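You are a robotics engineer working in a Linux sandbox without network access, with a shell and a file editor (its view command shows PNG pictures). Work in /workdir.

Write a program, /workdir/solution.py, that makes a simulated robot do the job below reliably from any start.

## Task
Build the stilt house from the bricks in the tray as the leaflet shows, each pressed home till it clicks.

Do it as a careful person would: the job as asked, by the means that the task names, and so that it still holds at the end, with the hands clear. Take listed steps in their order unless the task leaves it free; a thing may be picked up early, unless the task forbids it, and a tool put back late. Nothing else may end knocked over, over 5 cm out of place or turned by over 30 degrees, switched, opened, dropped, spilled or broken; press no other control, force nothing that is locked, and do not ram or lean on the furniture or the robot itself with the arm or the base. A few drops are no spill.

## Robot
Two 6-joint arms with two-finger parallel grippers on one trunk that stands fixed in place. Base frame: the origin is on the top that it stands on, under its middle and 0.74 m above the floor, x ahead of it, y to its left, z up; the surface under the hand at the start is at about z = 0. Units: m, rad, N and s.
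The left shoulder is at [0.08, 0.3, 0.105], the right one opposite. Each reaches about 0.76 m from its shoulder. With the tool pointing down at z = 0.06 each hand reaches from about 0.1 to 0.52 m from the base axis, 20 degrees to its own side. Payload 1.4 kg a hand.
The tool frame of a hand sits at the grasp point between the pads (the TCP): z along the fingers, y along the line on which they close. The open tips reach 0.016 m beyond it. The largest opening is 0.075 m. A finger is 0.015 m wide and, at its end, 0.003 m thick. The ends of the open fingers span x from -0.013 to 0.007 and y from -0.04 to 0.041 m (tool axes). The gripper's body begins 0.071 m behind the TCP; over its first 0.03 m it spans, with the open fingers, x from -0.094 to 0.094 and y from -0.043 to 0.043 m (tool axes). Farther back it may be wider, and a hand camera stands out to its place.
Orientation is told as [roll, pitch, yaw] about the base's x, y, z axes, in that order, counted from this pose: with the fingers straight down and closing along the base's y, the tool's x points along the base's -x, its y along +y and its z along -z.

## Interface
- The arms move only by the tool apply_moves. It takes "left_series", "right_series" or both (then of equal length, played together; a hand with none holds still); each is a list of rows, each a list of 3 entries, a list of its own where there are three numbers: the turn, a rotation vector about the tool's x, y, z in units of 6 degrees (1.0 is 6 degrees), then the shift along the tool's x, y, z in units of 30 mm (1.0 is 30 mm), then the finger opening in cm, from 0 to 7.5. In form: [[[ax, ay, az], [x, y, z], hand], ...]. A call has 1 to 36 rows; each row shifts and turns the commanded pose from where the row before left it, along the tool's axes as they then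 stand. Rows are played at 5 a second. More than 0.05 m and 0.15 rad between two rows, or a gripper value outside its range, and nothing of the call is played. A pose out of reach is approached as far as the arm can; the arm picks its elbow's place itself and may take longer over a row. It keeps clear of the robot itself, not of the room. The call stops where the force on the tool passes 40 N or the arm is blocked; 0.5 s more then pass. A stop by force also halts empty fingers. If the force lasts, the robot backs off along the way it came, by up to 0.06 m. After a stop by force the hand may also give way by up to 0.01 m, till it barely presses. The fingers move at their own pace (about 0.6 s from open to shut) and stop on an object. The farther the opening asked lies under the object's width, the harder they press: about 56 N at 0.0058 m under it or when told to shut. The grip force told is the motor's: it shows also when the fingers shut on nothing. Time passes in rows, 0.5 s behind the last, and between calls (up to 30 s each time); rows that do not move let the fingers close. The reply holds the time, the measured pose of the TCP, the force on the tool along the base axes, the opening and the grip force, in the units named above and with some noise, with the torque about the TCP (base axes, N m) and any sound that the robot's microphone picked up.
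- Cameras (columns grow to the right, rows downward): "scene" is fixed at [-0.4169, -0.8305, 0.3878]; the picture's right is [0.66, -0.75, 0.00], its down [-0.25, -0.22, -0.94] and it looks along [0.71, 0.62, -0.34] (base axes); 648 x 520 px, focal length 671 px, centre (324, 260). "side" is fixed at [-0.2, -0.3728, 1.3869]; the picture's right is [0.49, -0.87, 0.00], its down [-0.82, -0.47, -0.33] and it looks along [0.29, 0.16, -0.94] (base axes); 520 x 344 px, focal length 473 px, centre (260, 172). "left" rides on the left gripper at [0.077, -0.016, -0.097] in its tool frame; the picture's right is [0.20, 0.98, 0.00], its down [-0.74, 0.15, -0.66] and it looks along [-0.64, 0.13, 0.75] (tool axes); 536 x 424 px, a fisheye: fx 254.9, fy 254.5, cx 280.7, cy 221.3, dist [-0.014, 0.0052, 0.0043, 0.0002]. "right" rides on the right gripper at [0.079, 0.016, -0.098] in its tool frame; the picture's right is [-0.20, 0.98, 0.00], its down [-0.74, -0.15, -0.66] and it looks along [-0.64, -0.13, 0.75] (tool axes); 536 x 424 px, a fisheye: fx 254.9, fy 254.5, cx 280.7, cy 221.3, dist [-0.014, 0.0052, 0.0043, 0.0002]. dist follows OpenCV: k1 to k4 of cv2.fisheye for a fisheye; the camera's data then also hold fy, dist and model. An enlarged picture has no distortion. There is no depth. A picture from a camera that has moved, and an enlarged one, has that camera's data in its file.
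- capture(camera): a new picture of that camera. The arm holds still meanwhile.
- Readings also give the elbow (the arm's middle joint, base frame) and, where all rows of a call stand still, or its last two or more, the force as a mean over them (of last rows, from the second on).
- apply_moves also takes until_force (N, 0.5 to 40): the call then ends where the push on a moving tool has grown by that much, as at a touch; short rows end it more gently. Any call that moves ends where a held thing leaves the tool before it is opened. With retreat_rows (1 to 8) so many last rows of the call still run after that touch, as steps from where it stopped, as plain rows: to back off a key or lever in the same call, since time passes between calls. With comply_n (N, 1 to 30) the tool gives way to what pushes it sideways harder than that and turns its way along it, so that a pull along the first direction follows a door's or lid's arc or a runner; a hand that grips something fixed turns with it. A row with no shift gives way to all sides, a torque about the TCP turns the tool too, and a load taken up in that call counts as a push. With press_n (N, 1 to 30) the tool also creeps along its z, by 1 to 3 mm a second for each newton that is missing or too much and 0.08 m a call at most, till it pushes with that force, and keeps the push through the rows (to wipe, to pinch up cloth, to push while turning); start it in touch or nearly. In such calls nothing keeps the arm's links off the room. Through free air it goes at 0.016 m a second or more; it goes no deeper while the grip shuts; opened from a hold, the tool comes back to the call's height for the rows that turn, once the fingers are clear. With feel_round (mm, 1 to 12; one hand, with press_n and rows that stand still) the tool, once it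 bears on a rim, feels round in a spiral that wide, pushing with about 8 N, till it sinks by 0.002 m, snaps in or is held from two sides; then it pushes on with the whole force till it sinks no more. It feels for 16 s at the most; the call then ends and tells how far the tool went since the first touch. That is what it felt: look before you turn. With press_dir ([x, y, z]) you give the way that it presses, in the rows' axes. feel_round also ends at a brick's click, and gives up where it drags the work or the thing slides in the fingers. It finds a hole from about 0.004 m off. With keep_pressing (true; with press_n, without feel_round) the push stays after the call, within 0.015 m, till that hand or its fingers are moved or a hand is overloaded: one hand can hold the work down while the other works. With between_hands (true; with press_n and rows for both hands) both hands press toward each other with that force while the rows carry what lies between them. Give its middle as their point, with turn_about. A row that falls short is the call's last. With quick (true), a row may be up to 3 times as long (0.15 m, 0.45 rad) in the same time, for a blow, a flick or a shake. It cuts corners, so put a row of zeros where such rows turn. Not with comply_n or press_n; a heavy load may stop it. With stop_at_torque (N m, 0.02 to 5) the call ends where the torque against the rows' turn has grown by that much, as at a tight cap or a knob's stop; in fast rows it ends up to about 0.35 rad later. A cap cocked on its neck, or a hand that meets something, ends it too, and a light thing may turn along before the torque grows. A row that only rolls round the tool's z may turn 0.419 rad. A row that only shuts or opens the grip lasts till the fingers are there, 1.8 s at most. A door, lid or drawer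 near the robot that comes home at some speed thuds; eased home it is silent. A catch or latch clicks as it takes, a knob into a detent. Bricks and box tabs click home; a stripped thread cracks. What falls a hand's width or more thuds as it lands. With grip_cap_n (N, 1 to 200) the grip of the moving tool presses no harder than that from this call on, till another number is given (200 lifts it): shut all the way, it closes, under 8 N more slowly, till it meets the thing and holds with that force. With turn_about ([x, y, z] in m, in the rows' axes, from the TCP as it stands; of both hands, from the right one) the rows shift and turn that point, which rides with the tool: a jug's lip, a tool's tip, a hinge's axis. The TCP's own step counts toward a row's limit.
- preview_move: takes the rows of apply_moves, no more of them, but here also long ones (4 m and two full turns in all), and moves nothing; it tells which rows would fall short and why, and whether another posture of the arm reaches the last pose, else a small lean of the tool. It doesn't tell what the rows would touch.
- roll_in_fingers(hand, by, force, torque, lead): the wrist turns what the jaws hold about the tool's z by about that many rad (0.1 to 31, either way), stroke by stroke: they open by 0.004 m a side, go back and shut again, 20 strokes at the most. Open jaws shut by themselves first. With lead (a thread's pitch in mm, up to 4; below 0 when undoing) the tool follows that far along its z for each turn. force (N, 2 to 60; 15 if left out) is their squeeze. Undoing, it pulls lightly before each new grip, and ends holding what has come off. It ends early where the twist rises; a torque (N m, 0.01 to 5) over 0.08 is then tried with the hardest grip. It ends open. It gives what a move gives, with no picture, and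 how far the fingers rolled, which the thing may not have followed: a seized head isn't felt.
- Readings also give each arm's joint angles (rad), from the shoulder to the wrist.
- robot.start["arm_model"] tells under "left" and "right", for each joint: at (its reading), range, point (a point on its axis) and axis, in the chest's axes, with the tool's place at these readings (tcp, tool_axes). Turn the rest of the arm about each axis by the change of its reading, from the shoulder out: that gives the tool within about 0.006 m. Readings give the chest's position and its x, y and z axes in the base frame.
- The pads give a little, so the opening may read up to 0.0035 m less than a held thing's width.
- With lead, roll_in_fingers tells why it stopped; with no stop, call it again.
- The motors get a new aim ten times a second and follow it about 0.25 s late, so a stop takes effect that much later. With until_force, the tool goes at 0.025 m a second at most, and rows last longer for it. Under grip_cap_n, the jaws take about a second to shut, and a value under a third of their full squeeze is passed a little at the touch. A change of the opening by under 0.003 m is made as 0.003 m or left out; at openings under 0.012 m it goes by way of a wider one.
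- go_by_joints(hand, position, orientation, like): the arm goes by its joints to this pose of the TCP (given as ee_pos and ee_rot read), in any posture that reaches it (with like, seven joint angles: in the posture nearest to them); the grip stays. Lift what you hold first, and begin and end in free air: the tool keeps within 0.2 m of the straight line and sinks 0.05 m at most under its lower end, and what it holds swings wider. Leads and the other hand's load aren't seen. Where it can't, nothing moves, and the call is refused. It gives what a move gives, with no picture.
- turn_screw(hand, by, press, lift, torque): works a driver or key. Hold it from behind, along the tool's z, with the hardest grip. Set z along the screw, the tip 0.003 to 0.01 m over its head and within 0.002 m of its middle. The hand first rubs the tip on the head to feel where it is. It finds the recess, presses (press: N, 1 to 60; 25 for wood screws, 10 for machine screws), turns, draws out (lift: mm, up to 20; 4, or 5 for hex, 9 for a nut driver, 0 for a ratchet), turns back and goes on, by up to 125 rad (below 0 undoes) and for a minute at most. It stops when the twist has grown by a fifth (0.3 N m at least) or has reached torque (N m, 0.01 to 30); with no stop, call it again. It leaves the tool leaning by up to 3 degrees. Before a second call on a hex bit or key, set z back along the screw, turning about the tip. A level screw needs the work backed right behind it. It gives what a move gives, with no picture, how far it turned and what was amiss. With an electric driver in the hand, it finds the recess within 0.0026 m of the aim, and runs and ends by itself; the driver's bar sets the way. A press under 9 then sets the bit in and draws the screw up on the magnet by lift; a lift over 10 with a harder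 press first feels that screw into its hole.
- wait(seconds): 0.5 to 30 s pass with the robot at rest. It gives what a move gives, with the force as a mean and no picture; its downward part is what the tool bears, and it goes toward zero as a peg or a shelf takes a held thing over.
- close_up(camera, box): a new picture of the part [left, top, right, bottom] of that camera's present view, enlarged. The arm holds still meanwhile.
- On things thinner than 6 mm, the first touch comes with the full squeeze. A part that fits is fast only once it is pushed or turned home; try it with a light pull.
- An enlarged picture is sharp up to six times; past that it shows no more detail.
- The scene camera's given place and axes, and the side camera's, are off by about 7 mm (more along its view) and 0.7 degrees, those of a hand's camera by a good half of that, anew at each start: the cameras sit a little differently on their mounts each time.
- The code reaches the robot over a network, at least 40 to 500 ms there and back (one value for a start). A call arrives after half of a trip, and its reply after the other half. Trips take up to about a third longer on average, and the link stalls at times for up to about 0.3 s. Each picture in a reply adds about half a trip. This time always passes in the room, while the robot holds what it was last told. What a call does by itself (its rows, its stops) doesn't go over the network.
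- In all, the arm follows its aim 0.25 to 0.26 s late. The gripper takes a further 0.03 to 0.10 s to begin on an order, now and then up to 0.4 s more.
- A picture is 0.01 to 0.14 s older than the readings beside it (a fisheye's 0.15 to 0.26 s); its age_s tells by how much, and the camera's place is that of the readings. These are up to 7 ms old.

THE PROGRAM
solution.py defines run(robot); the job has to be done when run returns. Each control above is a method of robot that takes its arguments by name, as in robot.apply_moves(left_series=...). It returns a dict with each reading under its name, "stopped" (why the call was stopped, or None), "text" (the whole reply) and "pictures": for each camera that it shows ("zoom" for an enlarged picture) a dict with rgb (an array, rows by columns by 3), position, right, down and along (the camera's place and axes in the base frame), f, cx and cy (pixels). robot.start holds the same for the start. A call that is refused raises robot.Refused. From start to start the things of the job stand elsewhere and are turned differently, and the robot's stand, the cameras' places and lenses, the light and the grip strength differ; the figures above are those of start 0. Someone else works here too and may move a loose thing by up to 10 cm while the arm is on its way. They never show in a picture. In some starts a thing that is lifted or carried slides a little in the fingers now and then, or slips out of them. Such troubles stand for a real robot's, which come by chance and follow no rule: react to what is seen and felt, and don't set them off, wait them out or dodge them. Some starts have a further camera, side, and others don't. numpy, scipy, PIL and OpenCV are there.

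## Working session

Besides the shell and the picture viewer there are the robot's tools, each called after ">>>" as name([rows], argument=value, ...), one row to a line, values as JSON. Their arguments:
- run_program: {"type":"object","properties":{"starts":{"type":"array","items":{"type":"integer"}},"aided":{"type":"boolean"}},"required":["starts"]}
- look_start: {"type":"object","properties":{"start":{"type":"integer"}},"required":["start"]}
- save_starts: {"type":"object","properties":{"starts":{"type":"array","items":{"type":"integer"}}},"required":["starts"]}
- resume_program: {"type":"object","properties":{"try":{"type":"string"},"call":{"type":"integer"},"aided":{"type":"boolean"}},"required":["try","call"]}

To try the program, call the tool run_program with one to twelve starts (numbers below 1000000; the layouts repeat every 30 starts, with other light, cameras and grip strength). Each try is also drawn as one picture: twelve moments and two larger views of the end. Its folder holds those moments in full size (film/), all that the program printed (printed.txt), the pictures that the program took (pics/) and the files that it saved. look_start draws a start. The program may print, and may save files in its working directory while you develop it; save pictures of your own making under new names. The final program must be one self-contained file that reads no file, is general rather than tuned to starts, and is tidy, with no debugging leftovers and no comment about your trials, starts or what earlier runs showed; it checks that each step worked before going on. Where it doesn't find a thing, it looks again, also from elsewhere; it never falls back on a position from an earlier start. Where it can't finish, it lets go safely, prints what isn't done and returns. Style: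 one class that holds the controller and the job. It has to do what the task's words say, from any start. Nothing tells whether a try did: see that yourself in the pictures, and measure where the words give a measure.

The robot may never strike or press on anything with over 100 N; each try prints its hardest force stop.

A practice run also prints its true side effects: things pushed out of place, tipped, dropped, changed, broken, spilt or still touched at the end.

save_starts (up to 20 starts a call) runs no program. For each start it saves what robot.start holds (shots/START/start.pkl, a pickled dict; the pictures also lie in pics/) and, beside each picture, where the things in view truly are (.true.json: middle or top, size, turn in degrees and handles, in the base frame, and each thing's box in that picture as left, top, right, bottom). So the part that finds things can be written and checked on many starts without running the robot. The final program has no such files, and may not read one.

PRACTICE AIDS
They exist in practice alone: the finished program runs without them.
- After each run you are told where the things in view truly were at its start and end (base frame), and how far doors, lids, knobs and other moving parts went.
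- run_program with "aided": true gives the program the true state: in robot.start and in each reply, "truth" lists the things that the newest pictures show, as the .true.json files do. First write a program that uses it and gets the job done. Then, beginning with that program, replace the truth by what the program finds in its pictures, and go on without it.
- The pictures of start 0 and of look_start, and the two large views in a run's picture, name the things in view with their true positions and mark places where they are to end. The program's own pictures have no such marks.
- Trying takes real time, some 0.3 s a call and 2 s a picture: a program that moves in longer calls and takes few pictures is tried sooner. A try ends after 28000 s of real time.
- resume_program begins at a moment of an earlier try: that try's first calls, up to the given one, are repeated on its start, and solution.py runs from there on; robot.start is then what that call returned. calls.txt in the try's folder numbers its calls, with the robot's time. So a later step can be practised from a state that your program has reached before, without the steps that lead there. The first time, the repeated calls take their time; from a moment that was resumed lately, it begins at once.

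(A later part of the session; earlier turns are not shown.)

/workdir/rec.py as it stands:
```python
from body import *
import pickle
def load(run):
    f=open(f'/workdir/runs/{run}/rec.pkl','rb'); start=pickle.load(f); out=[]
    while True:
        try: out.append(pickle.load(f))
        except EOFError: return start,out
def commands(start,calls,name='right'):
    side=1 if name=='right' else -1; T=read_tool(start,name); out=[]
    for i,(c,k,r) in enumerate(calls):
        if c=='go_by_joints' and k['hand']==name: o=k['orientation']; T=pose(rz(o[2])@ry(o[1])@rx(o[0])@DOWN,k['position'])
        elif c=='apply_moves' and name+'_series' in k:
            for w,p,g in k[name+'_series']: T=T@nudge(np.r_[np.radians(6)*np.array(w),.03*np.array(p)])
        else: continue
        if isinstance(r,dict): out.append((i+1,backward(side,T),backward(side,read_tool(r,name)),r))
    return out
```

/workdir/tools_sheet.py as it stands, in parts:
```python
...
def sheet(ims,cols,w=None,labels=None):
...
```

>>> run_program(starts=[33,44,49,54,59,42], aided=true)

```text
start 33: the program ran to its end; ended at 89 s after 87 calls; force stops 0; side effects: none; picture: runs/012_start33/film.png
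truly, at the start (base frame, m): green base plate middle [0.362, -0.119, 0.009], turned 74.0 degrees; brown two-by-two brick middle [0.338, -0.528, 0.012], turned -99.0 degrees; brown two-by-two brick middle [0.285, -0.355, 0.016], turned 93.0 degrees; brown two-by-two brick middle [0.443, 0.122, 0.016], turned -165.0 degrees; brown two-by-two brick middle [0.312, -0.285, 0.016], turned 93.0 degrees; beige three-by-six building plate middle [0.3, -0.444, 0.009], turned 170.0 degrees; beige three-by-six building plate middle [0.371, 0.16, 0.009], turned -88.0 degrees; white one-by-four window frame middle [0.236, 0.082, 0.025], turned -86.0 degrees; white one-by-four window frame middle [0.449, -0.333, 0.025], turned -92.0 degrees; yellow one-by-four window frame middle [0.296, 0.115, 0.025], turned -90.0 degrees; yellow one-by-four window frame middle [0.285, 0.286, 0.021], turned 15.0 degrees; red three-by-four sloped brick middle [0.451, -0.459, 0.016], turned 5.0 degrees; red three-by-four sloped brick middle [0.401, 0.039, 0.016], turned -16.0 degrees; black two-by-four building plate middle [0.106, -0.427, 0.005], turned -15.0 degrees; grey two-by-two sloped brick middle [0.25, -0.282, 0.016], turned 92.0 degrees; blue two-by-two brick middle [0.291, 0.209, 0.016], turned 55.0 degrees
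truly, at the end (base frame, m): green base plate middle [0.362, -0.119, 0.009], turned 74.0 degrees; brown two-by-two brick middle [0.338, -0.528, 0.012], turned -99.0 degrees; brown two-by-two brick middle [0.285, -0.355, 0.016], turned 93.0 degrees; brown two-by-two brick middle [0.443, 0.122, 0.016], turned -165.0 degrees; brown two-by-two brick middle [0.312, -0.285, 0.016], turned 93.0 degrees; beige three-by-six building plate middle [0.3, -0.444, 0.009], turned 170.0 degrees; beige three-by-six building plate middle [0.371, 0.16, 0.009], turned -88.0 degrees; white one-by-four window frame middle [0.236, 0.082, 0.025], turned -86.0 degrees; white one-by-four window frame middle [0.449, -0.333, 0.025], turned -92.0 degrees; yellow one-by-four window frame middle [0.296, 0.115, 0.025], turned -90.0 degrees; yellow one-by-four window frame middle [0.285, 0.286, 0.021], turned 15.0 degrees; red three-by-four sloped brick middle [0.451, -0.459, 0.016], turned 5.0 degrees; red three-by-four sloped brick middle [0.401, 0.039, 0.016], turned -16.0 degrees; black two-by-four building plate middle [0.106, -0.427, 0.005], turned -15.0 degrees; grey two-by-two sloped brick middle [0.25, -0.282, 0.016], turned 92.0 degrees; blue two-by-two brick middle [0.291, 0.209, 0.016], turned 55.0 degrees

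start 44: the program ran to its end; ended at 87 s after 88 calls; force stops 0; side effects: none; picture: runs/012_start44/film.png
truly, at the start (base frame, m): green base plate middle [0.306, -0.175, 0.009], turned -146.0 degrees; brown two-by-two brick middle [0.417, -0.519, 0.016], turned 2.0 degrees; brown two-by-two brick middle [0.255, -0.385, 0.016], turned -90.0 degrees; brown two-by-two brick middle [0.396, 0.073, 0.016], turned -87.0 degrees; brown two-by-two brick middle [0.313, -0.476, 0.016], turned -84.0 degrees; beige three-by-six building plate middle [0.385, -0.445, 0.009], turned 93.0 degrees; beige three-by-six building plate middle [0.331, 0.233, 0.005], turned -174.0 degrees; white one-by-four window frame middle [0.252, 0.037, 0.025], turned 56.0 degrees; white one-by-four window frame middle [0.312, -0.401, 0.025], turned -88.0 degrees; yellow one-by-four window frame middle [0.433, 0.176, 0.025], turned -16.0 degrees; yellow one-by-four window frame middle [0.237, 0.132, 0.025], turned 89.0 degrees; red three-by-four sloped brick middle [0.404, -0.331, 0.016], turned 54.0 degrees; red three-by-four sloped brick middle [0.357, -0.025, 0.016], turned 90.0 degrees; black two-by-four building plate middle [0.258, -0.463, 0.009], turned 89.0 degrees; grey two-by-two sloped brick middle [0.254, -0.324, 0.016], turned 92.0 degrees; blue two-by-two brick middle [0.447, 0.077, 0.016], turned -178.0 degrees
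truly, at the end (base frame, m): green base plate middle [0.306, -0.175, 0.009], turned -146.0 degrees; brown two-by-two brick middle [0.417, -0.519, 0.016], turned 2.0 degrees; brown two-by-two brick middle [0.255, -0.385, 0.016], turned -90.0 degrees; brown two-by-two brick middle [0.396, 0.073, 0.016], turned -87.0 degrees; brown two-by-two brick middle [0.313, -0.476, 0.016], turned -84.0 degrees; beige three-by-six building plate middle [0.385, -0.445, 0.009], turned 93.0 degrees; beige three-by-six building plate middle [0.331, 0.233, 0.005], turned -174.0 degrees; white one-by-four window frame middle [0.252, 0.037, 0.025], turned 56.0 degrees; white one-by-four window frame middle [0.312, -0.401, 0.025], turned -88.0 degrees; yellow one-by-four window frame middle [0.433, 0.176, 0.025], turned -16.0 degrees; yellow one-by-four window frame middle [0.237, 0.132, 0.025], turned 89.0 degrees; red three-by-four sloped brick middle [0.404, -0.331, 0.016], turned 54.0 degrees; red three-by-four sloped brick middle [0.357, -0.025, 0.016], turned 90.0 degrees; black two-by-four building plate middle [0.258, -0.463, 0.009], turned 89.0 degrees; grey two-by-two sloped brick middle [0.254, -0.324, 0.016], turned 92.0 degrees; blue two-by-two brick middle [0.447, 0.077, 0.016], turned -178.0 degrees

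start 49: the program ran to its end; ended at 82 s after 87 calls; force stops 0; side effects: none; picture: runs/012_start49/film.png
truly, at the start (base frame, m): green base plate middle [0.272, -0.288, 0.009], turned 20.0 degrees; brown two-by-two brick middle [0.255, -0.546, 0.016], turned 92.0 degrees; brown two-by-two brick middle [0.199, -0.413, 0.016], turned 142.0 degrees; brown two-by-two brick middle [0.245, -0.025, 0.016], turned -70.0 degrees; brown two-by-two brick middle [0.299, -0.417, 0.016], turned -106.0 degrees; beige three-by-six building plate middle [0.319, -0.516, 0.009], turned 92.0 degrees; beige three-by-six building plate middle [0.363, 0.049, 0.009], turned -80.0 degrees; white one-by-four window frame middle [0.089, 0.057, 0.021], turned -126.0 degrees; white one-by-four window frame middle [0.247, -0.469, 0.025], turned -90.0 degrees; yellow one-by-four window frame middle [0.305, 0.173, 0.008], turned 133.0 degrees; yellow one-by-four window frame middle [0.217, 0.041, 0.025], turned -51.0 degrees; red three-by-four sloped brick middle [0.387, -0.562, 0.016], turned -179.0 degrees; red three-by-four sloped brick middle [0.322, -0.062, 0.016], turned 3.0 degrees; black two-by-four building plate middle [0.192, -0.531, 0.009], turned 88.0 degrees; grey two-by-two sloped brick middle [0.393, -0.456, 0.016], turned -98.0 degrees; blue two-by-two brick middle [0.285, 0.04, 0.016], turned -65.0 degrees
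truly, at the end (base frame, m): green base plate middle [0.272, -0.288, 0.009], turned 20.0 degrees; brown two-by-two brick middle [0.255, -0.546, 0.016], turned 92.0 degrees; brown two-by-two brick middle [0.199, -0.413, 0.016], turned 142.0 degrees; brown two-by-two brick middle [0.245, -0.025, 0.016], turned -70.0 degrees; brown two-by-two brick middle [0.299, -0.417, 0.016], turned -106.0 degrees; beige three-by-six building plate middle [0.319, -0.516, 0.009], turned 92.0 degrees; beige three-by-six building plate middle [0.363, 0.049, 0.009], turned -80.0 degrees; white one-by-four window frame middle [0.089, 0.057, 0.021], turned -126.0 degrees; white one-by-four window frame middle [0.247, -0.469, 0.025], turned -90.0 degrees; yellow one-by-four window frame middle [0.305, 0.173, 0.008], turned 133.0 degrees; yellow one-by-four window frame middle [0.217, 0.041, 0.025], turned -51.0 degrees; red three-by-four sloped brick middle [0.387, -0.562, 0.016], turned -179.0 degrees; red three-by-four sloped brick middle [0.322, -0.062, 0.016], turned 3.0 degrees; black two-by-four building plate middle [0.192, -0.531, 0.009], turned 88.0 degrees; grey two-by-two sloped brick middle [0.393, -0.456, 0.016], turned -98.0 degrees; blue two-by-two brick middle [0.285, 0.04, 0.016], turned -65.0 degrees

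start 54: the program ran to its end; ended at 104 s after 87 calls; force stops 0; side effects: none; picture: runs/012_start54/film.png
truly, at the start (base frame, m): green base plate middle [0.354, -0.136, 0.009], turned 39.0 degrees; brown two-by-two brick middle [0.609, -0.192, 0.016], turned 6.0 degrees; brown two-by-two brick middle [0.761, -0.419, 0.012], turned -149.0 degrees; brown two-by-two brick middle [0.288, -0.055, 0.016], turned 133.0 degrees; brown two-by-two brick middle [0.536, -0.314, 0.016], turned 92.0 degrees; beige three-by-six building plate middle [0.675, -0.303, 0.009], turned 124.0 degrees; beige three-by-six building plate middle [0.25, 0.078, 0.009], turned -44.0 degrees; white one-by-four window frame middle [0.086, -0.116, 0.021], turned -128.0 degrees; white one-by-four window frame middle [0.484, -0.437, 0.021], turned 143.0 degrees; yellow one-by-four window frame middle [0.399, 0.026, 0.025], turned 117.0 degrees; yellow one-by-four window frame middle [0.204, 0.005, 0.025], turned 113.0 degrees; red three-by-four sloped brick middle [0.574, -0.246, 0.016], turned -132.0 degrees; red three-by-four sloped brick middle [0.325, 0.0, 0.016], turned 48.0 degrees; black two-by-four building plate middle [0.569, -0.421, 0.009], turned 133.0 degrees; grey two-by-two sloped brick middle [0.648, -0.387, 0.016], turned 5.0 degrees; blue two-by-two brick middle [0.342, 0.069, 0.016], turned -110.0 degrees
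truly, at the end (base frame, m): green base plate middle [0.354, -0.136, 0.009], turned 39.0 degrees; brown two-by-two brick middle [0.609, -0.192, 0.016], turned 6.0 degrees; brown two-by-two brick middle [0.761, -0.419, 0.012], turned -149.0 degrees; brown two-by-two brick middle [0.288, -0.055, 0.016], turned 133.0 degrees; brown two-by-two brick middle [0.536, -0.314, 0.016], turned 92.0 degrees; beige three-by-six building plate middle [0.675, -0.303, 0.009], turned 124.0 degrees; beige three-by-six building plate middle [0.25, 0.078, 0.009], turned -44.0 degrees; white one-by-four window frame middle [0.086, -0.116, 0.021], turned -128.0 degrees; white one-by-four window frame middle [0.484, -0.437, 0.021], turned 143.0 degrees; yellow one-by-four window frame middle [0.399, 0.026, 0.025], turned 117.0 degrees; yellow one-by-four window frame middle [0.204, 0.005, 0.025], turned 113.0 degrees; red three-by-four sloped brick middle [0.574, -0.246, 0.016], turned -132.0 degrees; red three-by-four sloped brick middle [0.325, 0.0, 0.016], turned 48.0 degrees; black two-by-four building plate middle [0.569, -0.421, 0.009], turned 133.0 degrees; grey two-by-two sloped brick middle [0.648, -0.387, 0.016], turned 5.0 degrees; blue two-by-two brick middle [0.342, 0.069, 0.016], turned -110.0 degrees

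start 59: the program ran to its end; ended at 86 s after 87 calls; force stops 0; side effects: none; picture: runs/012_start59/film.png
truly, at the start (base frame, m): green base plate middle [0.302, -0.179, 0.009], turned 162.0 degrees; brown two-by-two brick middle [0.322, -0.484, 0.016], turned 92.0 degrees; brown two-by-two brick middle [0.257, -0.392, 0.016], turned -91.0 degrees; brown two-by-two brick middle [0.424, 0.123, 0.016], turned -44.0 degrees; brown two-by-two brick middle [0.444, -0.468, 0.016], turned -114.0 degrees; beige three-by-six building plate middle [0.385, -0.453, 0.009], turned 93.0 degrees; beige three-by-six building plate middle [0.293, 0.237, 0.005], turned -89.0 degrees; white one-by-four window frame middle [0.159, 0.095, 0.021], turned 16.0 degrees; white one-by-four window frame middle [0.339, -0.338, 0.025], turned 100.0 degrees; yellow one-by-four window frame middle [0.312, 0.135, 0.025], turned -147.0 degrees; yellow one-by-four window frame middle [0.243, 0.125, 0.025], turned 88.0 degrees; red three-by-four sloped brick middle [0.406, -0.348, 0.016], turned -14.0 degrees; red three-by-four sloped brick middle [0.423, -0.033, 0.016], turned -123.0 degrees; black two-by-four building plate middle [0.096, -0.453, 0.005], turned 177.0 degrees; grey two-by-two sloped brick middle [0.256, -0.331, 0.016], turned 92.0 degrees; blue two-by-two brick middle [0.354, 0.079, 0.016], turned 167.0 degrees
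truly, at the end (base frame, m): green base plate middle [0.302, -0.179, 0.009], turned 162.0 degrees; brown two-by-two brick middle [0.322, -0.484, 0.016], turned 92.0 degrees; brown two-by-two brick middle [0.257, -0.392, 0.016], turned -91.0 degrees; brown two-by-two brick middle [0.424, 0.123, 0.016], turned -44.0 degrees; brown two-by-two brick middle [0.444, -0.468, 0.016], turned -114.0 degrees; beige three-by-six building plate middle [0.385, -0.453, 0.009], turned 93.0 degrees; beige three-by-six building plate middle [0.293, 0.237, 0.005], turned -89.0 degrees; white one-by-four window frame middle [0.159, 0.095, 0.021], turned 16.0 degrees; white one-by-four window frame middle [0.339, -0.338, 0.025], turned 100.0 degrees; yellow one-by-four window frame middle [0.312, 0.135, 0.025], turned -147.0 degrees; yellow one-by-four window frame middle [0.243, 0.125, 0.025], turned 88.0 degrees; red three-by-four sloped brick middle [0.406, -0.348, 0.016], turned -14.0 degrees; red three-by-four sloped brick middle [0.423, -0.033, 0.016], turned -123.0 degrees; black two-by-four building plate middle [0.096, -0.453, 0.005], turned 177.0 degrees; grey two-by-two sloped brick middle [0.256, -0.331, 0.016], turned 92.0 degrees; blue two-by-two brick middle [0.354, 0.079, 0.016], turned 167.0 degrees

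start 42: the program ran to its end; ended at 88 s after 87 calls; force stops 0; side effects: none; picture: runs/012_start42/film.png
truly, at the start (base frame, m): green base plate middle [0.291, -0.219, 0.009], turned 87.0 degrees; brown two-by-two brick middle [0.44, -0.505, 0.016], turned 20.0 degrees; brown two-by-two brick middle [0.429, -0.583, 0.016], turned 111.0 degrees; brown two-by-two brick middle [0.377, 0.039, 0.016], turned 109.0 degrees; brown two-by-two brick middle [0.238, -0.512, 0.016], turned 178.0 degrees; beige three-by-six building plate middle [0.367, -0.542, 0.009], turned 92.0 degrees; beige three-by-six building plate middle [0.318, 0.125, 0.005], turned 179.0 degrees; white one-by-four window frame middle [0.233, -0.054, 0.025], turned -88.0 degrees; white one-by-four window frame middle [0.299, -0.596, 0.025], turned 36.0 degrees; yellow one-by-four window frame middle [0.445, -0.055, 0.025], turned 76.0 degrees; yellow one-by-four window frame middle [0.231, 0.038, 0.025], turned 87.0 degrees; red three-by-four sloped brick middle [0.368, -0.437, 0.016], turned -177.0 degrees; red three-by-four sloped brick middle [0.329, -0.058, 0.016], turned 24.0 degrees; black two-by-four building plate middle [0.128, -0.576, 0.005], turned 55.0 degrees; grey two-by-two sloped brick middle [0.263, -0.427, 0.016], turned -27.0 degrees; blue two-by-two brick middle [0.435, 0.013, 0.016], turned -33.0 degrees
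truly, at the end (base frame, m): green base plate middle [0.291, -0.219, 0.009], turned 87.0 degrees; brown two-by-two brick middle [0.44, -0.505, 0.016], turned 20.0 degrees; brown two-by-two brick middle [0.429, -0.583, 0.016], turned 111.0 degrees; brown two-by-two brick middle [0.377, 0.039, 0.016], turned 109.0 degrees; brown two-by-two brick middle [0.238, -0.512, 0.016], turned 178.0 degrees; beige three-by-six building plate middle [0.367, -0.542, 0.009], turned 92.0 degrees; beige three-by-six building plate middle [0.318, 0.125, 0.005], turned 179.0 degrees; white one-by-four window frame middle [0.233, -0.054, 0.025], turned -88.0 degrees; white one-by-four window frame middle [0.299, -0.596, 0.025], turned 36.0 degrees; yellow one-by-four window frame middle [0.445, -0.055, 0.025], turned 76.0 degrees; yellow one-by-four window frame middle [0.231, 0.038, 0.025], turned 87.0 degrees; red three-by-four sloped brick middle [0.368, -0.437, 0.016], turned -177.0 degrees; red three-by-four sloped brick middle [0.329, -0.058, 0.016], turned 24.0 degrees; black two-by-four building plate middle [0.128, -0.576, 0.005], turned 55.0 degrees; grey two-by-two sloped brick middle [0.263, -0.427, 0.016], turned -27.0 degrees; blue two-by-two brick middle [0.435, 0.013, 0.016], turned -33.0 degrees
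```

```bash
cd /workdir && cp solution.py exp3.py && cat runs/012_start*/log.txt | cut -c1-150 && cat >> rec.py <<'EOF'
def pic(calls,n):
    p=dict(next(iter(calls[n-1][2]['pictures'].values()))); p['rgb']=cv2.imdecode(p['rgb'],1); return p
def gam(rgb,g=.7): return (255*(rgb[...,::-1]/255.)**g).astype('uint8')
EOF
python3 - <<'EOF'
import sys; sys.path.insert(0,'/workdir')
from rec import *; from tools_sheet import sheet
s,c=load('012_start44'); V=pickle.load(open('/workdir/runs/012_start44/views.pkl','rb'))
ims=[gam(pic(c,v[2])['rgb']) for v in V if v[0] in('survey','leaflet')][:12]
cv2.imwrite('/workdir/v/a.png',sheet(ims,4,w=480))
ims=[]
for st in(33,44,49,54,59,42):
    s,c=load(f'012_start{st}'); V=pickle.load(open(f'/workdir/runs/012_start{st}/views.pkl','rb'))
    ims+=[gam(pic(c,v[2])['rgb'])[::-1,::-1] for v in V if v[0]=='read']
cv2.imwrite('/workdir/v/b.png',sheet(ims,3))
EOF
```

```text
mount 0.7630753487630898 [  4.63   7.26  -2.38  -3.54  -1.15 -10.58]
skip [ 0.34 -0.13  0.15]
mount 0.7147604741599043 [ 9.9   4.57  1.84  1.35 -0.8  -1.83]
mount 0.7141424137524339 [10.19  4.01  0.36  2.42  2.45 -1.78]
mount 0.8107646734822791 [ 2.99  5.23  7.86 -1.24  6.04 -2.58]
mount 0.7510507901806057 [ 9.3  -2.17 -2.39 -0.63  1.02  0.05]
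mount 0.784356630280108 [ 6.43 -0.71  3.6  -1.18  0.32 -2.65]
mount 0.7521890743903611 [11.13 -3.63 -6.52  0.81 -0.31  3.69]
mount 0.7768104451239883 [ 8.6  -3.57  1.98 -0.08  0.14  3.46]
mount 0.7372676158459482 [ 7.86 -2.64 -2.31 -1.45 -1.46  5.08]
skip [ 0.33 -0.15  0.15]
mount 0.7642659890766652 [ 3.75 -1.93  6.8  -2.37 -3.73  2.81]
mount 0.7653863564366343 [10.43  2.49  1.63  1.21  0.58  6.85]
mount 0.7059554535485754 [13.84 -5.18 -0.63 -3.48 -1.63  4.  ]
```

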